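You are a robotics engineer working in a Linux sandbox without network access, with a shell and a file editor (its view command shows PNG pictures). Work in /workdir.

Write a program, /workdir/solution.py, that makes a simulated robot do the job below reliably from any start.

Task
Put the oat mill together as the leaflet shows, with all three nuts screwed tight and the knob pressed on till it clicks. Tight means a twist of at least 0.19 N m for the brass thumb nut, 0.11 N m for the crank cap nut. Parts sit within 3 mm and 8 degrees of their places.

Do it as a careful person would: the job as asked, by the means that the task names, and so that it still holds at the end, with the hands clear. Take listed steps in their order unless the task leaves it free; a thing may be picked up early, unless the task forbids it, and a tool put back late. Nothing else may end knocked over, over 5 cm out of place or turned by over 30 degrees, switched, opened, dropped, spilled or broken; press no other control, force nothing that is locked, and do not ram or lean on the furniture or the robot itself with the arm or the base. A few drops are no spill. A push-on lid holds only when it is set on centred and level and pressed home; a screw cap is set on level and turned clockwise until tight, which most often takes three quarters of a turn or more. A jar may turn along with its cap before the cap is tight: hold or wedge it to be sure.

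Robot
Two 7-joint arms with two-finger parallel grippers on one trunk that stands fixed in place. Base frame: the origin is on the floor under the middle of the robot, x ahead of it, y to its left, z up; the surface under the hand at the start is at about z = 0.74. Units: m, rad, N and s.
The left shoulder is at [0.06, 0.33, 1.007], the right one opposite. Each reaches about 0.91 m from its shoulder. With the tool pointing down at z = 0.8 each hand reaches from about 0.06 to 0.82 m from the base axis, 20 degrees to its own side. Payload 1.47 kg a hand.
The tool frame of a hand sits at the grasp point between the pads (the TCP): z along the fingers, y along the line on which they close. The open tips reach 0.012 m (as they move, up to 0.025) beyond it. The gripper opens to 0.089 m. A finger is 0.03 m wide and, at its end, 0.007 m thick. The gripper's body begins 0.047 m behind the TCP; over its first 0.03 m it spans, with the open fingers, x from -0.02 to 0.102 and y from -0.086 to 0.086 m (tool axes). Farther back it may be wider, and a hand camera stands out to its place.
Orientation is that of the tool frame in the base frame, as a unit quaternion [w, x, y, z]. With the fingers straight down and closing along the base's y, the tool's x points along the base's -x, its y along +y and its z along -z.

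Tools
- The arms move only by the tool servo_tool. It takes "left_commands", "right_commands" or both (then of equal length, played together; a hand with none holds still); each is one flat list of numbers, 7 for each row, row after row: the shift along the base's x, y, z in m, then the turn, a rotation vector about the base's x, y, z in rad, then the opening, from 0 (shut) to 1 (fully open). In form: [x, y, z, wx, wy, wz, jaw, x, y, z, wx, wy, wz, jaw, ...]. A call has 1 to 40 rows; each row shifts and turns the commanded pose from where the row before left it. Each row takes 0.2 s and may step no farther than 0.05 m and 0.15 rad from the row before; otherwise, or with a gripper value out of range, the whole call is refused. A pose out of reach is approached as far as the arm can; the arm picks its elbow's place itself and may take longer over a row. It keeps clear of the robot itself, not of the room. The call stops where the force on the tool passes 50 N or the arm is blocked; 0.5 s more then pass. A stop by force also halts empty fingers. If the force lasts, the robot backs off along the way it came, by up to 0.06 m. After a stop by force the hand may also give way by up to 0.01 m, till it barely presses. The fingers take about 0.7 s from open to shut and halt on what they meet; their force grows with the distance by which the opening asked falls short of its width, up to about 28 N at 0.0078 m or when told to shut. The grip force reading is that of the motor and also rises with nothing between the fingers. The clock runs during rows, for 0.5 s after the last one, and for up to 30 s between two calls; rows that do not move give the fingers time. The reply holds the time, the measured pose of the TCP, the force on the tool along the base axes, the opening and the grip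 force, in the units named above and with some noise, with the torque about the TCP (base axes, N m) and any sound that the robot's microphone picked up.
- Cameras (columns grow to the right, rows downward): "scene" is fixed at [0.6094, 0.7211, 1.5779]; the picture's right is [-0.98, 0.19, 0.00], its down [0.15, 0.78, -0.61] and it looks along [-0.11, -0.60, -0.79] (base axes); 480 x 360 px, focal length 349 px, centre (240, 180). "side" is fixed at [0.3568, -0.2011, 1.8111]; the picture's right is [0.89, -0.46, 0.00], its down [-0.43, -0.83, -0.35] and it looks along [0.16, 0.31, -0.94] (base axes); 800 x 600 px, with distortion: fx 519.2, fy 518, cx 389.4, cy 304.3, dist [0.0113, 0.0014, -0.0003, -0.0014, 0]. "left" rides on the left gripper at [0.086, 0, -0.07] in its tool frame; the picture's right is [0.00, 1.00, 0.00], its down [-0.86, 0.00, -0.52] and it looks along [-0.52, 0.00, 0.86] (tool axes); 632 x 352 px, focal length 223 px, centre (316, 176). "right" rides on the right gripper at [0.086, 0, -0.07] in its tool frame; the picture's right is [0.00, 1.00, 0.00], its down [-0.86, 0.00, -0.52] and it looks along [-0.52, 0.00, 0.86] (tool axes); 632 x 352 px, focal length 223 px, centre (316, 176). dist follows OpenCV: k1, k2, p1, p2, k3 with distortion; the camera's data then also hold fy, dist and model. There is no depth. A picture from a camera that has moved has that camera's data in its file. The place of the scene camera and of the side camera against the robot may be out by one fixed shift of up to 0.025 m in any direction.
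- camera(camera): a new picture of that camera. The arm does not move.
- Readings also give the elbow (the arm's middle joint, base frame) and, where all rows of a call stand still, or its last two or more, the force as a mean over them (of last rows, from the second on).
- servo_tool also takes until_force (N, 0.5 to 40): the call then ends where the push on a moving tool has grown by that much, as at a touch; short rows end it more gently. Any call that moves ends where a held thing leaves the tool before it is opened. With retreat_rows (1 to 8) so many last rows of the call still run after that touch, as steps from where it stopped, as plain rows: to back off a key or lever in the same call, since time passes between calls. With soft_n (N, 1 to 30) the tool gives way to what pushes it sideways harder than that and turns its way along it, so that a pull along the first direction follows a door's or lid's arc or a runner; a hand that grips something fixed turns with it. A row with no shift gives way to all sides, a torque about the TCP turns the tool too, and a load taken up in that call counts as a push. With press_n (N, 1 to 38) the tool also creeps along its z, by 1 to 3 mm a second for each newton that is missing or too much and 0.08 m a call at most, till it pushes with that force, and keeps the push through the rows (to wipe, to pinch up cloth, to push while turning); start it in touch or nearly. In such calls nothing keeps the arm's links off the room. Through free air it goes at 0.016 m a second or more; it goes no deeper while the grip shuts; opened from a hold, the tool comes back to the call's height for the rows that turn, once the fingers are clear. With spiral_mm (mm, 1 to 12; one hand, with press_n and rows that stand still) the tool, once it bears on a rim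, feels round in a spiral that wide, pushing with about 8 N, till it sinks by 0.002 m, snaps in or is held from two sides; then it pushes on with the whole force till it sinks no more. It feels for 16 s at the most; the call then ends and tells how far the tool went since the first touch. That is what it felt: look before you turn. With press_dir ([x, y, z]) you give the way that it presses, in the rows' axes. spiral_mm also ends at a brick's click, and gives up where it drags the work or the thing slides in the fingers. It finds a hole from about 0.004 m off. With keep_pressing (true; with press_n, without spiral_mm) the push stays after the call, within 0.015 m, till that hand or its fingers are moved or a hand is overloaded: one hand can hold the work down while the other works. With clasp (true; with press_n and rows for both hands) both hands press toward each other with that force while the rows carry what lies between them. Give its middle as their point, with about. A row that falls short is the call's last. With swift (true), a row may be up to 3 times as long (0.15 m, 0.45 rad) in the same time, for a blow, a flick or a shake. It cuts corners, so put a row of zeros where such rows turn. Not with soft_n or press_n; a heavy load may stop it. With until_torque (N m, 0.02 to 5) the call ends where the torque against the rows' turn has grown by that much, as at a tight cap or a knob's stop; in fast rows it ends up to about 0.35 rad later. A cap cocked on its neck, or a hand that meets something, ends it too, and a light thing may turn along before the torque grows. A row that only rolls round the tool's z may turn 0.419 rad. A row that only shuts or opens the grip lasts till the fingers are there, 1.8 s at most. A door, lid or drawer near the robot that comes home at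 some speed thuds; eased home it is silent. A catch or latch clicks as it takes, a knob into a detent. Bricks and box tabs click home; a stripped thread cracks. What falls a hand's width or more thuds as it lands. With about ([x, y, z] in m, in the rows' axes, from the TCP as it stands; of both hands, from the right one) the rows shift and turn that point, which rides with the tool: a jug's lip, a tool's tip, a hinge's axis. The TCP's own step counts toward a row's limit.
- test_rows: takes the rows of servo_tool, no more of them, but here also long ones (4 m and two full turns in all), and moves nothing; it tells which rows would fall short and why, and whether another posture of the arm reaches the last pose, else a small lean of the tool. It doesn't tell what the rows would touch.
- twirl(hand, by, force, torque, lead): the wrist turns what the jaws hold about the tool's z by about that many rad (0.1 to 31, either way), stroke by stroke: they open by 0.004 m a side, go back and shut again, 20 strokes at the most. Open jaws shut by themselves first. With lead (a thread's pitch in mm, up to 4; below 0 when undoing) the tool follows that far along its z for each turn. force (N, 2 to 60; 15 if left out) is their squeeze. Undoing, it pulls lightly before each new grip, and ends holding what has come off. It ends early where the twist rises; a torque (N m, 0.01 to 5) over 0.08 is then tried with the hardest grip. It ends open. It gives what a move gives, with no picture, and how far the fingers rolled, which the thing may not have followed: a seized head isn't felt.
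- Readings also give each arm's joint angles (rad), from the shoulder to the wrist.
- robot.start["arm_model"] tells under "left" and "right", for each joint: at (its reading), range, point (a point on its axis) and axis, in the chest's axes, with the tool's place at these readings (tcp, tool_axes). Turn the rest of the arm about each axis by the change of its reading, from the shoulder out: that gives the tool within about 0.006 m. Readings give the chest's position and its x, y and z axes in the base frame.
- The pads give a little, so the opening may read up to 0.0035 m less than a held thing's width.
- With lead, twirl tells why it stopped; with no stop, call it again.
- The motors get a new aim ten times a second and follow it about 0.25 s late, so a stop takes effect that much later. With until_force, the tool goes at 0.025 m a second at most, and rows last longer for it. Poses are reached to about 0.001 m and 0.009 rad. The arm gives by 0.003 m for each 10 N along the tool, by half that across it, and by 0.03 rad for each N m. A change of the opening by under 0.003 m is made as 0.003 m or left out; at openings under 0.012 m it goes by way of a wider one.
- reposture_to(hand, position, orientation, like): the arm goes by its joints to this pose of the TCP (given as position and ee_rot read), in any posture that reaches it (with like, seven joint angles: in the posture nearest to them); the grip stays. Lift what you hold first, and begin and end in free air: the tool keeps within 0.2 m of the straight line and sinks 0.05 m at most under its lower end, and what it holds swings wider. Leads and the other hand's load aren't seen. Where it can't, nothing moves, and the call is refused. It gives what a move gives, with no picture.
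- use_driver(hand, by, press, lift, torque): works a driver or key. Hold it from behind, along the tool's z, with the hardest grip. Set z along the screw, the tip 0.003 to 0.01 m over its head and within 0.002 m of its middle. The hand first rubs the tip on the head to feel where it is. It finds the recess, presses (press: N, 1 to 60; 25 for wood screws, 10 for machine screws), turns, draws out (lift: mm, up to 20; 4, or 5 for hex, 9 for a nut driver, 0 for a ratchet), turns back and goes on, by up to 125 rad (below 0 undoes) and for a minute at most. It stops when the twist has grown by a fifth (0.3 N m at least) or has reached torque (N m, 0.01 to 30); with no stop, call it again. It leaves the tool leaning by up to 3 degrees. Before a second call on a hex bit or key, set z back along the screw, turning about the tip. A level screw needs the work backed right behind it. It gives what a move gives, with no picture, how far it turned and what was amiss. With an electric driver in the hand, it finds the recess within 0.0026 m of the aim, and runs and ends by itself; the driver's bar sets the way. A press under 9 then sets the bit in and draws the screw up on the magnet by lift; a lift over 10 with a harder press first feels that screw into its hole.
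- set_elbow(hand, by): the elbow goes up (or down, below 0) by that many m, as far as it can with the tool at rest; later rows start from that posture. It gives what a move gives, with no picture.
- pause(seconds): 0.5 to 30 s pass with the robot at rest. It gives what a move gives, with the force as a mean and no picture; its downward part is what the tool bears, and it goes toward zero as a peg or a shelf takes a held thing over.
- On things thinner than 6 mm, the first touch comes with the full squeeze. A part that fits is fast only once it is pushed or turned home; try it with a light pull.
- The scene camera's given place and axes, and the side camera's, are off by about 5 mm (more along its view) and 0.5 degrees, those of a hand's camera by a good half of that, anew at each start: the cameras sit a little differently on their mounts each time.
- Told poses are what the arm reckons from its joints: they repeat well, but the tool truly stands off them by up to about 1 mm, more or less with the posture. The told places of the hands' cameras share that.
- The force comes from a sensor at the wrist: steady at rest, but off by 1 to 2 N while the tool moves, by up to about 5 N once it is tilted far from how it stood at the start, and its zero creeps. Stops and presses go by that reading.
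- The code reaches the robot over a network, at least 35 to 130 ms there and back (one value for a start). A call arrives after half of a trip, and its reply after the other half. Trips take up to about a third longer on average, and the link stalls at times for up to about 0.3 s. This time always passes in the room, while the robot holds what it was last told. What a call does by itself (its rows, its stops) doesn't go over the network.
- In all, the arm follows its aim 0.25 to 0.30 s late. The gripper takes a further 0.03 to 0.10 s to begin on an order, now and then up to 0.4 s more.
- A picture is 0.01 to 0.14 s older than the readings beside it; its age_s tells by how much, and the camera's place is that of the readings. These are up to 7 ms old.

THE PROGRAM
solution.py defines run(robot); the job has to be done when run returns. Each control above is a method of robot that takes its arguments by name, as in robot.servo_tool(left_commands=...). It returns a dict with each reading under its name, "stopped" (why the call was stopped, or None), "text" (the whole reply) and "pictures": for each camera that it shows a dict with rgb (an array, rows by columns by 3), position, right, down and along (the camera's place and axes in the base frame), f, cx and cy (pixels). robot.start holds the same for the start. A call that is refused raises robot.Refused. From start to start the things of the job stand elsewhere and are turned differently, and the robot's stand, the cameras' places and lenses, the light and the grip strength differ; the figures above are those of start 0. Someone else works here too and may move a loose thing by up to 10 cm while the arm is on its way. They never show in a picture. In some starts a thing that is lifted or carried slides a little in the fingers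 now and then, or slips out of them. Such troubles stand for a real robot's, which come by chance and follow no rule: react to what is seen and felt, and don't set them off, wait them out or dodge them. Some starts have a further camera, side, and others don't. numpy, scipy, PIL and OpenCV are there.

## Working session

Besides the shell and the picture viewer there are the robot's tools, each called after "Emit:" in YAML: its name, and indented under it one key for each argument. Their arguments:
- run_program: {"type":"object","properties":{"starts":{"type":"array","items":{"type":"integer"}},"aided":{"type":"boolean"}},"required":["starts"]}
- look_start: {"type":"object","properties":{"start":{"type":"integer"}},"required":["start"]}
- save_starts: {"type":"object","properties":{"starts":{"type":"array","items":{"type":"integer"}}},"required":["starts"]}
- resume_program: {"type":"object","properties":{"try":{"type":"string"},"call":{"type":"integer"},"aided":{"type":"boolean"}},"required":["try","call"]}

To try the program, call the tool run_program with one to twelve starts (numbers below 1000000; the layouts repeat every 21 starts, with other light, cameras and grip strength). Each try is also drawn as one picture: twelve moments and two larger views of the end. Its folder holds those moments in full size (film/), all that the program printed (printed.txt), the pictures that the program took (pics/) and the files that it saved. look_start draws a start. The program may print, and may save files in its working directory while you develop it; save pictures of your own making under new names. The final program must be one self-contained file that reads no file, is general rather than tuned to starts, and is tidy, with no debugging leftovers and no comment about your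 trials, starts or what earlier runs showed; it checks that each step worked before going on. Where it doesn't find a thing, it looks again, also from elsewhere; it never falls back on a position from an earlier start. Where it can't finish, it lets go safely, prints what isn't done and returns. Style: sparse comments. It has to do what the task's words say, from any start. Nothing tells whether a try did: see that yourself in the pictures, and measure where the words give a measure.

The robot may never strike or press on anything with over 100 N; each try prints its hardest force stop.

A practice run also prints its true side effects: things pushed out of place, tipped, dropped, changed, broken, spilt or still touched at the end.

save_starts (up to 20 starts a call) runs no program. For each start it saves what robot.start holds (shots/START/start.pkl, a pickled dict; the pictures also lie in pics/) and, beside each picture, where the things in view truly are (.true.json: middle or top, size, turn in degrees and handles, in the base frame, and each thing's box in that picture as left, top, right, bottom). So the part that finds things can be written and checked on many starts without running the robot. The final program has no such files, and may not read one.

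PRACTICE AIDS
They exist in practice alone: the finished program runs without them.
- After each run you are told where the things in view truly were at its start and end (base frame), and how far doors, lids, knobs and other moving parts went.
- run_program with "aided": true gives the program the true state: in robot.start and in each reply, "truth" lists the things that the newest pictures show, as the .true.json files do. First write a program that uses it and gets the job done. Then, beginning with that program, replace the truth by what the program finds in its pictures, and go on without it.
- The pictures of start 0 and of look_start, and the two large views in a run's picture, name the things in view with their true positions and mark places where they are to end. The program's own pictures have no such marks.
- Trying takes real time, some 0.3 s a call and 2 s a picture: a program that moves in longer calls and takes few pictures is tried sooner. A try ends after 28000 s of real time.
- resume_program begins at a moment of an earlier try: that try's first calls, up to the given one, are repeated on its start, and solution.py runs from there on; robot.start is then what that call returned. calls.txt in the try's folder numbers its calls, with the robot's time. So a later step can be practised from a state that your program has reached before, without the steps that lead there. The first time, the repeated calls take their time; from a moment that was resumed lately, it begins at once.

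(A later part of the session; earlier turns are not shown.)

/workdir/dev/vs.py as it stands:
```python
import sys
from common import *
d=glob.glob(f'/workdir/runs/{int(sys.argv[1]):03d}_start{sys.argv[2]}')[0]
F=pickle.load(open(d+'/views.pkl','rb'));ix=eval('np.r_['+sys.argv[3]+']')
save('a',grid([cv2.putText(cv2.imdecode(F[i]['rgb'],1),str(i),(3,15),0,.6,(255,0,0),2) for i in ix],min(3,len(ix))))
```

```bash
cd /workdir; grep -v '^  [#fh]' runs/022_start23/log.txt | cut -c1-200 | sed -n '2,/^STEP 4/p'; sed -n '/#311/,/#350/p' runs/022_start23/log.txt | cut -c1-250; cd dev; python vs.py 22 23 92:101
```

```text
STEP 0 flour cup call 84
PLAN flour cup [573.1 126.6 749.0 yaw -180.0 lean 0.0@-117] cost 0.7 left pitch 0 w 54+16  cpu 60
PRINT Trying again: the flour cup slipped out of the fingers.
STEP 0 flour cup call 95
FOUND 6 views; [('flour cup', 0, 1.23)] [('flour cup', '[571.4 124.3 749.0 yaw 180.0 lean 0.0@147]')]
PLAN flour cup [571.4 124.3 749.0 yaw 180.0 lean 0.0@147] cost 0.7 left pitch 0 w 54+16  cpu 63
  sunk flour cup 34.8 for 35
  SLID flour cup 5
  sunk flour cup 23.0 for 23.0
  sunk flour cup 23.0 for 28.0
  sunk flour cup 20.4 for 14.0
STEP 1 flour sieve call 135
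PLAN flour sieve [768.8 225.1 764.4 yaw -0.1 lean 169.1@-179] cost 6.5 left pitch 130 w 54+7 VIA [533.1 95.1 776.0 yaw 0.0 lean 90.0@0] cpu 108
  SLID flour sieve 11
FOUND 6 views; [('flour sieve', 1, 1.14)] [('flour sieve', '[542.3 103.8 775.9 yaw -7.1 lean 90.9@173]')]
PLAN flour sieve [542.3 103.8 775.9 yaw -7.1 lean 90.9@173] cost 6.3 left pitch 60 w 54+16  cpu 116
PRINT Trying again: the robot refused a move (it found no way there; nothing moved).
STEP 1 flour sieve call 194
PLAN flour sieve [552.7 -224.8 749.0 yaw -69.9 lean 0.0@-165] cost 2.9 right pitch 0 w 54+16  cpu 120
  sunk flour sieve 69.3 for 69
  sunk flour sieve 54.8 for 54.0
  sunk flour sieve 54.8 for 59.0
  sunk flour sieve 50.9 for 45.0
STEP 2 spacer post call 225
PLAN spacer post [410.4 62.6 740.0 yaw -180.0 lean 0.0@-166] cost 1.5 left pitch 30 w 18+16  cpu 128
  sunk spacer post 180.4 for 180
  PROBING
  sunk spacer post 152.4 for 153
  sunk spacer post 26.7 for 28.0
  sunk spacer post 20.2 for 14.0
STEP 3 spacer post call 262
PLAN spacer post [634.0 114.8 749.0 yaw -90.0 lean 0.0@-147] cost 1.5 left pitch 30 w 18+16  cpu 134
  sunk spacer post 180.1 for 180
  sunk spacer post 153.7 for 153
  sunk spacer post 29.1 for 28.0
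  sunk spacer post 19.9 for 14.0
STEP 4 burr deck call 290
  #311 538s r servo 21 [  0.   0. -27.] {'until_force': 4} -> [632.6 -32.7 928.5] F [-0.6  0.   0.9] w55.9 {'stopped': "stopped in row 20 (right hand): touch; the commanded pose now lies on the row's line, as far along as the tool got"} 
  fit47 check_load burr deck v[88] [-27.4 0.1 22.8 yaw 179.8 lean 180.0@-40] moved [ 0.  0. -0.] [-0.  0. -0.] ag 0.55
  PROBING
  #313 539s r servo 1 [0.  0.  1.5]  -> [632.3 -32.6 930.3] F [-0.3  0.3 -0.3] w55.9  
  #314 540s r servo 1 [1.2 0.4 0. ] {'until_force': 4} -> [632.6 -32.1 929.9] F [-3.5 -0.9  0.4] w55.9  
  #315 541s r servo 7 [ 0.   0.  -4.9] {'until_force': 4} -> [632.8 -32.  928.5] F [-3.2 -0.4  0.6] w55.9 {'stopped': "stopped in row 4 (right hand): touch; the commanded pose now lies on the row's line, as far along as the tool got"} 
  #316 542s r servo 1 [0.  0.  1.5]  -> [632.7 -32.1 928.9] F [-3.2 -0.1 -1.4] w55.9  
  #317 543s r servo 1 [-0.4  0.6  0. ] {'until_force': 4} -> [632.7 -32.1 929. ] F [-4.4 -1.5 -0.7] w55.9  
  #318 544s r servo 6 [ 0.  0. -4.] {'until_force': 4} -> [632.7 -32.2 928.5] F [-6.5 -2.5  3.6] w55.9 {'stopped': "stopped in row 6 (right hand): touch; the commanded pose now lies on the row's line, as far along as the tool got"} 
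  #319 545s r servo 1 [0.  0.  1.5]  -> [632.9 -32.2 930.3] F [-0.6  0.1 -0.6] w55.9  
  #320 546s r servo 1 [-0.7  0.   0. ] {'until_force': 4} -> [632.9 -32.1 930.2] F [-0.6  0.1 -0.6] w55.9  
  #321 548s r servo 7 [ 0.   0.  -5.2] {'until_force': 4} -> [632.8 -31.9 928.2] F [-0.9  0.1  1.1] w55.9 {'stopped': "stopped in row 5 (right hand): touch; the commanded pose now lies on the row's line, as far along as the tool got"} 
  #322 549s r servo 1 [0.  0.  1.8]  -> [632.9 -32.1 929.7] F [-0.5  0.3 -0.4] w55.9  
  #323 549s r servo 1 [-0.4 -0.6  0. ] {'until_force': 4} -> [631.6 -32.8 929.9] F [-0.4  0.1 -0.2] w55.9  
  #324 551s r servo 7 [ 0.   0.  -4.9] {'until_force': 4} -> [631.9 -32.8 925.4] F [-0.5  0.2 -0.5] w55.9  
  #325 553s r servo 3 [ 0.   0.  -0.5] {'until_force': 4} -> [632.  -32.7 924.9] F [-0.5  0.2 -0.5] w55.9  
  sunk burr deck 153.0 for 153
  #326 556s r servo 16 [  0.   0. -69.] {'until_force': 4} -> [631.7 -32.2 855.8] F [-0.4  0.4 -0.4] w55.9  
  sunk burr deck 83.9 for 84.0
  #327 559s r servo 14 [  0.    0.  -13.9] {'until_force': 4} -> [632.7 -32.2 847.8] F [-0.4  0.   0.6] w55.9 {'stopped': "stopped in row 10 (right hand): touch; the commanded pose now lies on the row's line, as far along as the tool got"} 
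  sunk burr deck 75.9 for 70.0
  #328 560s r servo 3 [0. 0. 0.]  -> [632.7 -32.2 847.8] F [-0.4  0.   0.4] w65.5  
  #329 562s r servo 5 [ 0.  0. 30.]  -> [632.  -32.7 878. ] F [-0.5  0.1  0.1] w65.5  
  here burr deck insert [89] 1.15 1.1 
STEP 5 axle call 330
PLAN axle [682.1 -224.9 749.9 yaw -146.8 lean 0.1@126] cost 0.7 right pitch 0 w 8+16  cpu 141
  #331 564s r servo 3 [0. 0. 0.]  -> [631.9 -32.5 877.9] F [-0.5  0.1  0.2] w23.7  
  #332 566s r servo 6 [  0.   0. 100.]  -> [631.9 -32.4 977.4] F [-0.3  0.2  0.4] w23.7  
  #333 570s r repos  -> [ 681.7 -224.7  977.8] F [-0.4  0.2  0.5] w23.7  
  #334 572s r servo 4 [  0.    0.  -67.2]  -> [ 682.1 -224.1  910.2] F [-0.5  0.3  0.7] w23.7  
  here axle pick [90] 1.47 0.7 
  fit48 pick axle v[90] [682.6 -224.1 749.9 yaw -148.0 lean 0.1@118] moved [ 0.5  0.7 -0. ] [ 0.   0.  -1.1] ag 0.61
  #336 573s r servo 1 [  0.6   0.7 -20. ]  -> [ 682.3 -223.7  891.5] F [-0.4  0.2  0.5] w23.7  
  #337 576s r servo 11 [  0.   -0.1 -40. ] {'until_force': 6} -> [ 682.6 -223.9  851. ] F [-0.4  0.3  0.6] w23.7  
  fit49 pick axle v[90, 91] [682.5 -224.2 749.8 yaw -149.3 lean 0.1@78] moved [-0.  -0.1 -0. ] [ 0.   0.1 -1.3] ag 0.65
  #339 577s r servo 3 [0. 0. 0.]  -> [ 682.6 -223.9  851.2] F [-0.3  0.3  0.5] w8.0  
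  #340 579s r servo 7 [ 0.  0. 30.]  -> [ 682.6 -223.8  881. ] F [-0.5  0.5  0.2] w5.5  
  fit50 check_load axle v[92] [0.4 -0.3 116.3 yaw 30.0 lean 179.9@164] moved [-0.  -0.3 -0. ] [0. 0. 0.] ag 0.35
  SLID axle 15
  #342 581s r servo 6 [  0.   0. 125.]  -> [ 682.9 -223.6 1005.9] F [-0.2  0.2 -0.1] w5.5  
  #343 583s r repos  -> [ 666.1  -39.3 1006.2] F [-0.3 -0.1 -0.3] w5.5  
  #344 584s r servo 3 [  9.    4.3 -32.2]  -> [675.4 -35.  973.2] F [-0.5  0.1  0. ] w5.5  
  #346 586s r servo 6 [-86.4 -50.3   0. ]  -> [588.4 -85.7 973.3] F [-0.4  0.2  0.6] w0.0 {'stopped': 'stopped in row 6 (right hand): the held thing left the tool'} 
PRINT Trying again: the axle slipped out of the fingers.
STEP 5 axle call 346
  #347 588s r servo 3 [0. 0. 0.]  -> [588.5 -85.6 973.4] F [-0.4  0.2  0.6] w88.8  
  #348 590s r repos  -> [ 554.  -134.7  935.1] F [-0.3  0.2  0.4] w88.8  
  #349 591s r servo 3 [  0.   0. -25.]  -> [ 554.  -135.   909.9] F [-0.5  0.2  0.3] w88.8  
  #351 592s r servo 4 [ 0.  0. 50.]  -> [ 554.8 -134.4  960.9] F [-0.5  0.3  0.3] w88.8  
  #352 594s r repos  -> [ 614.5 -140.3  960.1] F [-0.8 -0.3  0.6] w88.8  
  #353 596s r servo 4 [  0.   0. -50.]  -> [ 614.2 -140.6  910.1] F [-0.3  0.3  0.3] w88.8  
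  #355 598s r servo 4 [ 0.  0. 50.]  -> [ 613.8 -140.1  960.3] F [-0.2  0.1  0.4] w88.8  
  #356 599s r repos  -> [648.9 -91.2 959.4] F [-0.5  0.   0.2] w88.8  
  #357 601s r servo 4 [  0.   0. -50.]  -> [648.7 -90.9 909.9] F [-0.3  0.2  0.5] w88.8  
  #359 602s r servo 4 [ 0.  0. 50.]  -> [649.1 -91.  960.5] F [-0.3  0.3  0.4] w88.8  
  #360 604s r repos  -> [623.3 -36.  960.1] F [-0.1  0.2  0.5] w88.8  
  #361 606s r servo 4 [  0.   0. -50.]  -> [623.7 -37.1 910.2] F [-0.3  0.3  0.3] w88.8  
  #363 607s r servo 4 [ 0.  0. 50.]  -> [623.6 -36.3 959.9] F [-0.4  0.2  0.4] w88.8  
  #364 609s r repos  -> [563.6 -31.  960.6] F [-0.2  0.2  0.4] w88.8  
  #365 610s r servo 4 [  0.   0. -50.]  -> [564.  -31.6 909.7] F [-0.3  0.4  0.3] w88.8  
  #367 612s r servo 3 [ 0.  0. 25.]  -> [563.6 -31.7 934.8] F [-0.2  0.1  0.3] w88.8  
  #368 614s r repos  -> [529.3 -80.1 934.9] F [-0.7  0.1  0.4] w88.8  
  #369 615s r servo 3 [  0.   0. -25.]  -> [528.9 -80.8 910.2] F [-0.4  0.2  0.3] w88.8  
  here bridge take_stock [94, 95, 96, 97, 98, 99] 1.16 1.6 
  here thumb nut take_stock [95, 97, 98, 99] 1.38 0.3 
  here thumb nut take_stock [95, 96, 97] 1.31 0.5 
  here knob take_stock [96, 99] 1.30 0.5 
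  here ring burr take_stock [94, 97, 99] 1.08 1.0 
  here cap nut take_stock [96, 99] 1.05 0.8 
  here spacer post take_stock [99] 1.11 1.0 
  here crank take_stock [99] 0.93 0.6 
FOUND 6 views; [('axle', 1, 0.65), ('axle', 1, 1.01)] [('axle', '[582.6 -84.8 745.5 yaw 63.0 lean 83.7@94]')]
PLAN axle [582.6 -84.8 745.5 yaw 63.0 lean 83.7@94] cost inf None None  cpu 167
  #371 642s r servo 3 [ 0.  0. 25.]  -> [529.4 -80.3 935. ] F [-0.2  0.1  0.4] w88.8  
  #372 648s r repos  -> [548.8 -81.  935.1] F [-0.5  0.2  0.4] w88.8  
  #373 650s r servo 3 [  0.   0. -25.]  -> [548.7 -81.2 910.1] F [-0.4  0.   0.3] w88.8  
  #375 651s r servo 3 [ 0.  0. 25.]  -> [548.7 -80.6 935. ] F [-0.2  0.1  0.4] w88.8  
  #376 653s r repos  -> [608.9 -81.  934.7] F [-0.6  0.1  0.3] w88.8  
  #377 654s r servo 3 [  0.   0. -25.]  -> [609.2 -81.1 910.8] F [-0.3  0.   0.4] w88.8  
  #379 656s r servo 4 [ 0.  0. 50.]  -> [608.9 -80.8 960.5] F [-0.5  0.   0. ] w88.8  
  #380 658s r repos  -> [639.3 -28.1 960.1] F [0.1 0.2 0.3] w88.8  
  #381 659s r servo 4 [  0.   0. -50.]  -> [638.1 -28.6 909.7] F [-0.3 -0.1  0.2] w88.8  
  #383 661s r servo 4 [ 0.  0. 50.]  -> [638.9 -29.  960.3] F [-0.5  0.   0.3] w88.8  
  #384 663s r repos  -> [608.9  23.4 959.7] F [-0.3  0.   0.3] w88.8  
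  #385 664s r servo 4 [  0.   0. -50.]  -> [608.8  23.5 910.4] F [-0.4  0.1  0.4] w88.8  
  #387 666s r servo 4 [ 0.  0. 50.]  -> [609.   23.1 960.5] F [-0.3 -0.2  0.3] w88.8  
  #388 668s r repos  -> [548.4  23.  959.9] F [0.  0.  0.3] w88.8  
  #389 669s r servo 4 [  0.   0. -50.]  -> [548.3  23.5 910.2] F [-0.4 -0.1  0.3] w88.8  
  #391 671s r repos  -> [518.2 -28.7 910.4] F [-0.4  0.2  0.4] w88.8  
  here bridge take_stock [100, 101, 102, 103, 104, 105] 1.16 1.4 
  here thumb nut take_stock [101, 103, 105] 1.34 0.4 
  here thumb nut take_stock [100, 101, 102, 103] 1.19 0.4 
  here ring burr take_stock [100, 101, 103, 105] 1.17 0.8 
  here cap nut take_stock [102, 105] 1.03 1.0 
  here spacer post take_stock [100, 102, 104, 105] 1.14 0.6 
  here hopper take_stock [102, 105] 1.16 0.8 
FOUND 6 views; [('axle', 1, 0.99)] [('axle', '[462.6 16.4 755.4 yaw -149.6 lean 87.7@-68]')]
PRINT Trying again: the axle cannot be taken as it lies.
STEP 5 axle call 392
PLAN axle [462.6 16.4 755.4 yaw -149.6 lean 87.7@-68] cost 6.7 right pitch 50 w 8+7  cpu 184
  #393 689s r servo 2 [ 0.   0.  20.2]  -> [518.7 -29.4 929.9] F [-0.2  0.1  0.5] w88.8  
  #394 693s r repos  -> [543.3 -97.7 930.6] F [-1.3 -0.9  1.3] w88.8  
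  #395 695s r servo 5 [  0.   0. -75.]  -> [543.2 -97.8 855.6] F [-1.3 -1.2  1.5] w88.8  
  #397 697s r servo 6 [-89.3 -37.5 -39.9]  -> [ 453.3 -135.4  815.4] F [-1.1 -0.9  1.4] w88.8  
  #399 699s r servo 3 [0. 0. 0.]  -> [ 453.7 -135.4  815.3] F [-1.2 -1.   1.3] w15.2  
  #400 700s r servo 3 [44.6 18.8 12.4]  -> [ 498.5 -116.3  827.5] F [-1.4 -1.1  1.2] w15.2  
  here bridge pick [106, 107, 108] 1.16 1.5 
  here axle pick [106, 107, 108] 0.92 0.5 
  fit51 pick axle v[106, 107, 108] [463.0 17.6 754.4 yaw -141.5 lean 86.6@-69] moved [-0.3  0.9  0.2] [ 0.7 -4.7 -0.6] ag 0.43
  #402 701s r servo 1 [ -6.6  13.  -15.1]  -> [ 491.8 -103.8  813.1] F [-1.2 -1.1  1.3] w15.2  
  #403 704s r servo 11 [  0.6  25.9 -30.4] {'until_force': 6} -> [492.9 -77.3 782.8] F [-1.3 -1.1  1.4] w15.2  
  fit52 pick axle v[106, 107, 108, 109] [463.3 18.6 754.5 yaw -127.7 lean 86.6@-69] moved [-0.1  0.9  0.1] [ 1.9 -5.  -0.1] ag 0.33
  #405 706s r servo 3 [0. 0. 0.]  -> [493.  -77.  783.5] F [-1.2 -1.   2.9] w0.0  
  #406 707s r servo 3 [0. 0. 0.]  -> [492.7 -77.2 782.7] F [-1.3 -1.   1.8] w14.7  
  #407 709s r servo 6 [ -0.6 -25.9  30.4]  -> [ 492.4 -103.5  813.1] F [-1.5 -0.9  1.3] w14.7  
  #408 710s r servo 3 [0. 0. 0.]  -> [ 492.5 -103.6  813.1] F [-1.5 -0.9  1.3] w88.8  
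  #409 712s r servo 3 [ 0.  0. 25.]  -> [ 492.  -103.7  838.1] F [-1.2 -1.   1.2] w88.8  
  #410 715s r repos  -> [458.3 -87.8 909.9] F [-0.2  0.2  0.2] w88.8  
  #412 717s r repos  -> [517.9 -83.2 910.6] F [-0.5  0.3  0.3] w88.8  
  #414 719s r repos  -> [543.8 -29.  909.9] F [-0.3  0.   0.4] w88.8  
  #416 721s r repos  -> [509.2  20.5 910.5] F [-0.3  0.3  0.6] w88.8  
  #418 723s r repos  -> [449.4  15.9 910.3] F [-0.1  0.5  0.4] w88.8  
  #420 725s r repos  -> [423.7 -39.3 910.7] F [-0.3  0.3  0.4] w88.8  
  here bridge take_stock [110, 111, 112, 113, 114, 115] 1.08 1.8 
  here thumb nut take_stock [111, 112, 113, 115] 1.40 0.6 
  here thumb nut take_stock [113] 1.25 0.4 
  here knob take_stock [112, 115] 1.23 0.2 
  here ring burr take_stock [110, 111, 112, 113, 114, 115] 1.12 0.9 
  here spacer post take_stock [111] 1.10 1.2 
FOUND 6 views; [('axle', 1, 0.85), ('axle', 1, 0.87), ('axle', 1, 0.66)] [('axle', '[566.0 -113.0 752.8 yaw 176.4 lean 87.2@89]')]
PRINT Trying again: the fingers missed the axle.
STEP 5 axle call 421
PLAN axle [566.0 -113.0 752.8 yaw 176.4 lean 87.2@89] cost inf None None  cpu 209
  #422 750s r servo 3 [ 0.  0. 25.]  -> [423.9 -39.3 935.4] F [-0.5  0.3  0.3] w88.8  
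  #423 757s r repos  -> [ 535.7 -106.7  935.3] F [-0.4  0.3  0.5] w88.8  
  #424 758s r servo 3 [  0.   0. -25.]  -> [ 535.5 -107.8  909.9] F [-0.3  0.1  0.5] w88.8  
  #426 760s r servo 4 [ 0.  0. 50.]  -> [ 535.7 -107.4  960.9] F [-0.5  0.1  0.3] w88.8  
  #427 762s r repos  -> [ 596.5 -109.6  960.6] F [-0.5  0.2  0.3] w88.8  
  #428 763s r servo 4 [  0.   0. -50.]  -> [ 595.9 -109.   909.6] F [-0.5  0.2  0.5] w88.8  
  #430 764s r servo 4 [ 0.  0. 50.]  -> [ 596.2 -109.3  960.1] F [-0.2  0.2  0.4] w88.8  
  #431 766s r repos  -> [627.2 -57.6 960.2] F [-0.6  0.3  0.4] w88.8  
  #432 768s r servo 3 [  0.   0. -35.]  -> [627.2 -57.5 925.6] F [-0.2  0.1  0.4] w88.8  
  #434 769s r servo 3 [ 0.  0. 35.]  -> [627.2 -58.3 960.7] F [-0.2  0.2  0.3] w88.8  
  #435 771s r repos  -> [598.7  -5.  960.8] F [-0.2  0.1  0.5] w88.8  
  #436 772s r servo 4 [  0.   0. -50.]  -> [598.7  -5.6 910.2] F [-0.3  0.2  0.5] w88.8  
  #438 774s r servo 4 [ 0.  0. 50.]  -> [598.6  -5.5 960.2] F [-0.3  0.4  0.6] w88.8  
  #439 776s r repos  -> [538.5  -3.7 960.1] F [-0.5  0.1  0.4] w88.8  
  #440 777s r servo 4 [  0.   0. -50.]  -> [539.1  -3.6 910.2] F [-0.4  0.1  0.4] w88.8  
  #442 778s r servo 3 [ 0.  0. 25.]  -> [538.9  -3.9 935.7] F [-0.6  0.3  0.5] w88.8  
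  #443 780s r repos  -> [507.5 -54.4 935.6] F [-0.5  0.2  0.7] w88.8  
  #444 782s r servo 3 [  0.   0. -25.]  -> [507.  -55.2 910. ] F [-0.3  0.2  0.3] w88.8  
  here bridge take_stock [116, 117, 118, 119, 120, 121] 1.09 1.7 
  here thumb nut take_stock [117, 119, 121] 1.38 0.4 
  here thumb nut take_stock [117, 119] 1.35 0.6 
  here knob take_stock [118, 121] 1.25 0.5 
  here ring burr take_stock [117, 119, 121] 1.17 0.9 
  here cap nut take_stock [118, 121] 1.04 1.0 
  here spacer post take_stock [118, 121] 1.16 1.2 
FOUND 6 views; [('axle', 1, 0.88), ('axle', 1, 0.63)] [('axle', '[577.9 19.5 755.2 yaw -3.7 lean 87.2@-92]')]
PRINT Trying again: the axle cannot be taken as it lies.
STEP 5 axle call 445
PLAN axle [577.9 19.5 755.2 yaw -3.7 lean 87.2@-92] cost inf None None  cpu 233
  #446 808s r servo 3 [ 0.  0. 25.]  -> [507.  -54.8 935.5] F [-0.5  0.2  0.4] w88.8  
  #447 814s r repos  -> [546.  -88.7 935.3] F [-0.5  0.2  0.7] w88.8  
  #448 815s r servo 3 [  0.   0. -25.]  -> [546.6 -88.8 910.3] F [-0.4  0.   0.6] w88.8  
  #450 816s r servo 3 [ 0.  0. 25.]  -> [546.5 -88.7 935.3] F [-0.5  0.1  0.5] w88.8  
  #451 819s r repos  -> [606.2 -89.1 934.7] F [-0.5  0.1  0.3] w88.8  
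  #452 820s r servo 3 [  0.   0. -25.]  -> [606.2 -88.5 910.1] F [-0.6  0.1  0.4] w88.8  
  #454 821s r servo 4 [ 0.  0. 50.]  -> [606.  -89.3 960.5] F [-0.6 -0.1  0.4] w88.8  
  #455 823s r repos  -> [636.1 -37.2 960.1] F [-0.8  0.   0.5] w88.8  
  #456 824s r servo 2 [  0.   0. -20.]  -> [635.9 -37.2 939.3] F [-0.5  0.1  0.5] w88.8  
  #458 825s r servo 2 [ 0.  0. 20.]  -> [636.9 -37.7 960.4] F [-0.6  0.   0.5] w88.8  
  #459 827s r repos  -> [606.8  14.8 960.5] F [-0.6  0.2  0.4] w88.8  
  #460 829s r servo 4 [  0.   0. -50.]  -> [607.2  15.  909.7] F [-0.7  0.2  0.5] w88.8  
  #462 830s r servo 4 [ 0.  0. 50.]  -> [606.7  15.  960. ] F [-0.3  0.1  0.5] w88.8  
  #463 832s r repos  -> [546.1  15.8 960.2] F [-0.5  0.1  0.6] w88.8  
  #464 834s r servo 4 [  0.   0. -50.]  -> [547.1  15.7 909.6] F [-0.4  0.1  0.6] w88.8  
  #466 836s r repos  -> [516.2 -35.9 909.8] F [-0.8  0.1  0.6] w88.8  
  here bridge take_stock [122, 123, 124, 125, 126, 127] 1.09 1.6 
  here thumb nut take_stock [123, 125, 127] 1.33 0.9 
  here thumb nut take_stock [123, 124, 125] 1.27 0.2 
  here ring burr take_stock [122, 123, 125, 127] 1.08 1.3 
  here cap nut take_stock [124, 127] 0.88 1.0 
  here spacer post take_stock [124, 126, 127] 1.11 0.7 
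  here hopper take_stock [124, 127] 1.06 1.6 
FOUND 6 views; [('axle', 1, 0.57), ('axle', 1, 0.82)] []
PRINT Trying again: the axle cannot be taken as it lies.
STEP 5 axle call 467
  #468 844s l servo 3 [0. 0. 0.]  -> [ 360.   369.5 1088. ] F [0.2 0.3 0.3] w88.3  
  #469 847s r repos  -> [ 360.3 -289.7 1087.3] F [-0.3  0.3  0.6] w88.8  
  #470 849s l repos  -> [ 482.8  339.9 1020.8] F [0.2 0.4 0.5] w88.3  
  #472 853s l repos  -> [ 482.   199.4 1020.3] F [0.2 0.5 0.3] w88.3  
  #474 858s l repos  -> [ 482.3   69.5 1020.8] F [-0.5  0.2  0. ] w88.3  
  #476 861s l repos  -> [ 482.3  -60.7 1020. ] F [0.4 0.4 0.2] w88.3  
  #478 862s l repos  -> [ 551.7  -30.6 1020.4] F [0.9 0.4 1. ] w88.3  
  #480 864s l repos  -> [ 581.6  -61.2 1019.8] F [-0.1  0.2  0.7] w88.3  
  #482 866s l repos  -> [ 615.6  -29.8 1019.7] F [0.1 0.2 0.4] w88.3  
  #484 869s l repos  -> [ 535.3   22.4 1020.1] F [-0.6  0.3 -0.1] w88.3  
  #486 871s l repos  -> [ 552.4   40.1 1019.4] F [0.5 0.5 0.4] w88.3  
  #488 873s l repos  -> [ 632.8   99.3 1020. ] F [0.3 0.5 0.2] w88.3  
  #490 875s l repos  -> [ 631.8  238.9 1019.8] F [0.2 0.3 0.3] w88.3  
  #492 878s l repos  -> [ 632.3  339.5 1020.6] F [0.2 0.2 0. ] w88.3  
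  #494 882s l repos  -> [ 632.4  300.  1020.3] F [-0.2  0.5  0.3] w88.3  
  #496 884s l repos  -> [ 359.2  369.3 1087.9] F [0.1 0.4 0.6] w88.3  
  #497 886s r repos  -> [ 482.8 -460.4 1020.6] F [-0.3  0.3  0.8] w88.8  
  #499 890s r repos  -> [ 482.2 -320.5 1020.2] F [-0.3  0.   0.7] w88.8  
  #501 895s r repos  -> [ 482.2 -190.2 1020.3] F [-0.3  0.3  0.9] w88.8  
  #503 898s r repos  -> [ 482.5  -60.9 1020.3] F [-0.3 -0.1  0.6] w88.8  
  #505 902s r repos  -> [ 552.8  -90.5 1020. ] F [-0.9 -0.2  0.7] w88.8  
  #507 905s r repos  -> [ 582.3  -60.8 1020.4] F [-0.9 -0.6  1.2] w88.8  
  #509 907s r repos  -> [ 632.3  -80.6 1020.1] F [-0.4  0.1  0.7] w88.8  
  #511 910s r repos  -> [ 583.9 -108.4 1020.1] F [0.  0.5 1. ] w88.8  
  #513 913s r repos  -> [ 552.4 -160.5 1019.5] F [-0.8 -0.5  1. ] w88.8  
  #515 916s r repos  -> [ 632.3 -220.5 1020.2] F [-0.2  0.6  0.5] w88.8  
  #517 918s r repos  -> [ 632.4 -360.7 1020.3] F [-0.4  0.2  0.6] w88.8  
  #519 920s r repos  -> [ 632.5 -460.6 1019.9] F [-0.5  0.2  0.9] w88.8  
  #521 924s r repos  -> [ 632.4 -420.  1020.2] F [-0.5  0.1  0.8] w88.8  
  here bridge take_stock [131, 133, 134, 135, 136, 144, 146, 147, 148, 149] 1.02 1.8 
  here thumb nut take_stock [131, 133, 134, 141, 142, 143, 144, 148, 150, 151] 1.48 0.2 
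  here thumb nut take_stock [132, 133, 134, 135, 136, 145, 146, 147, 148, 149, 150] 1.07 0.3 
  here knob take_stock [141, 142, 143, 144, 150, 152, 153] 1.19 0.1 
  here ring burr take_stock [128, 129, 130, 131, 133, 135, 137, 138, 144, 147] 1.11 0.7 
  here cap nut take_stock [141, 142, 145, 150, 151, 152, 153] 1.06 0.4 
  here spacer post take_stock [129, 132, 138, 139, 146] 1.15 0.5 
  here crank take_stock [141, 142, 150, 151, 152, 153] 1.11 0.4 
  here cone burr take_stock [149, 150, 151, 152, 153] 1.24 0.2 
  here spacer post take_stock [138, 139, 140] 1.20 0.4 
  here hopper take_stock [129, 137, 138, 139, 140] 1.41 0.3 
FOUND 26 views; [('axle', 1, 0.83), ('axle', 1, 0.78), ('axle', 1, 0.78), ('axle', 1, 1.06)] [('axle', '[514.4 -82.4 753.0 yaw -153.6 lean 88.5@117]')]
PLAN axle [514.4 -82.4 753.0 yaw -153.6 lean 88.5@117] cost 22.5 right pitch 89 w 10+7 VIA [607.9 84.9 755.6 yaw -153.6 lean 88.5@117] cpu 310
  #523 956s r repos  -> [446.1 -60.9 885.2] F [-0.2  0.3  0.6] w88.8  
  #524 958s r servo 4 [  0.   0. -50.]  -> [446.6 -60.9 835.9] F [-0.2  0.1  0.8] w88.8  
  #526 960s r servo 6 [90.6 42.3 60. ]  -> [537.2 -17.8 896.2] F [-0.4  0.1  0.9] w88.8  
  #528 962s r servo 3 [0. 0. 0.]  -> [537.1 -18.1 896.1] F [-0.5 -0.   0.9] w17.7  
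  #529 963s r servo 5 [-45.3 -21.1 -60. ]  -> [492.1 -39.1 835.8] F [0.  0.1 0.8] w17.7  
  here bridge pick [154, 155, 156] 0.73 0.7 
  here axle pick [154, 155, 156] 1.09 0.4 
  fit53 pick axle v[154, 155, 156] [515.4 -84.2 753.3 yaw -153.4 lean 88.6@117] moved [ 1.  -1.8  0.2] [-1.1  2.   0.1] ag 0.39
  #531 964s r servo 1 [  3.1  -0.6 -19.8]  -> [495.6 -40.  816. ] F [-0.2  0.   0.7] w17.7  
  #532 967s r servo 11 [ -1.4  -0.8 -40. ] {'until_force': 6} -> [494.2 -41.1 776.4] F [-0.4  0.1  0.9] w17.7  
  fit54 pick axle v[154, 155, 156, 157] [515.7 -84.2 753.2 yaw -153.5 lean 88.6@117] moved [ 0.2 -0.   0. ] [ 0.9 -1.5  0. ] ag 0.41
  #534 969s r servo 3 [0. 0. 0.]  -> [494.2 -40.9 776.4] F [-0.2  0.1  1. ] w9.2  
  #535 971s r servo 7 [ 0.  0. 30.]  -> [494.1 -41.4 806. ] F [-0.3  0.1  0.2] w9.2  
  fit55 check_load axle v[158] [-48.2 2.6 23.3 yaw -91.3 lean 91.6@-2] moved [ 0.   0.5 -0. ] [-0.  0.  0.] ag 0.28
  #537 972s r servo 5 [ 0.   0.  92.8]  -> [494.1 -41.3 899.3] F [-0.5 -0.1  0.3] w9.2  
  #538 975s r repos  -> [585.9 127.7 899.3] F [-0.4 -0.1  0.2] w9.2  
  #539 976s r servo 6 [   0.    0. -100.]  -> [585.7 127.3 799.4] F [-0.3 -0.1  0.5] w9.2  
  fit56 check_load axle v[159] [-48.2 2.7 23.3 yaw -91.3 lean 91.6@-2] moved [0. 0. 0.] [-0.  0. -0.] ag 0.27
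  #541 981s r servo 17 [ -0.  -0. -24.] {'until_force': 3} -> [585.2 127.9 776.5] F [-0.7 -0.4  2.9] w9.2  
  #542 982s r servo 3 [0. 0. 0.]  -> [585.1 127.8 775.7] F [-0.3 -0.1  1.2] w19.1  
  #543 984s r servo 5 [ 0.  0. 30.]  -> [585.5 127.2 805.6] F [-0.3 -0.1  0.6] w19.1  
  #544 986s r servo 6 [  0.   0. 100.]  -> [585.2 127.8 904.9] F [-0.2 -0.3  0.7] w19.1  
  #545 988s r repos  -> [ 359.2 -289.9 1087.7] F [-0.5  0.   1. ] w19.1  
  #546 992s l repos  -> [523.2 125.1 910.2] F [0.2 0.9 0.5] w88.3  
  #548 994s l repos  -> [560.9  79.4 910.1] F [0.2 0.1 0.7] w88.3  
  #550 996s l repos  -> [620.8  88.8 910.4] F [0.3 0.6 0.5] w88.3  
  #552 998s l repos  -> [640.7 145.2 909.7] F [0.5 0.6 0.6] w88.3  
  #554 1000s l repos  -> [603.5 192.2 910.4] F [0.3 0.7 0.4] w88.3  
  #556 1002s l repos  -> [544.3 182.1 910.1] F [0.6 0.6 0.3] w88.3  
  here bridge take_stock [160, 162, 164, 165] 1.10 1.7 
  here thumb nut take_stock [161, 163] 1.05 0.3 
  here ring burr take_stock [160, 161, 162, 163, 164, 165] 1.08 1.2 
  here spacer post take_stock [160, 161, 162, 163, 164, 165] 1.17 1.0 
  here spacer post take_stock [162, 165] 1.14 1.0 
  here hopper take_stock [161, 163, 164, 165] 1.42 1.4 
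FOUND 6 views; [('axle', 1, 0.64), ('axle', 1, 0.8), ('axle', 1, 0.89)] [('axle', '[475.4 -15.3 760.1 yaw 3.7 lean 91.5@-89]')]
PLAN axle [475.4 -15.3 760.1 yaw 3.7 lean 91.5@-89] cost inf None None  cpu 336
  #558 1029s r servo 3 [0. 0. 0.]  -> [ 359.9 -290.1 1087.4] F [-0.2 -0.1  1. ] w88.8  
  #559 1033s l repos  -> [ 359.3  370.3 1087.6] F [0.5 0.7 0.5] w88.3  
  #560 1037s r repos  -> [ 448.3 -124.7  910. ] F [-0.2 -0.2  1. ] w88.8  
  #562 1040s r repos  -> [ 507.9 -122.6  910.3] F [-0.3 -0.5  0.8] w88.8  
  #564 1042s r repos  -> [536.1 -69.3 910.4] F [-0.2 -0.4  0.9] w88.8  
  #566 1044s r repos  -> [504.8 -18.4 910.2] F [-0.3 -0.3  0.8] w88.8  
  #568 1046s r repos  -> [444.7 -20.6 910.5] F [-0.2 -0.3  1. ] w88.8  
  #570 1050s r repos  -> [416.2 -73.5 910.1] F [-0.1 -0.5  0.8] w88.8  
  here bridge take_stock [166, 167, 168, 169, 170, 171] 1.06 1.5 
  here thumb nut take_stock [166, 167, 168, 169, 170, 171] 1.42 0.3 
  here thumb nut take_stock [167, 169] 1.35 0.4 
  here knob take_stock [168, 171] 1.22 0.3 
  here ring burr take_stock [166, 167, 168, 171] 1.15 0.7 
  here cap nut take_stock [168, 171] 1.03 0.7 
FOUND 6 views; [('axle', 1, 0.87), ('axle', 1, 0.84), ('axle', 1, 0.81)] [('axle', '[568.3 -137.0 759.3 yaw -1.5 lean 89.7@88]')]
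PRINT Stopped: the axle cannot be taken as it lies. Not done: axle, cone burr, ring burr, hopper, spacer post, spacer post, bridge, thumb nut, thumb nut, crank, cap nut, knob.
  #572 1059s r repos  -> [ 359.9 -290.1 1086.9] F [-0.3 -0.4  0.6] w88.8  
END cpu 341.521578187 calls 572
```

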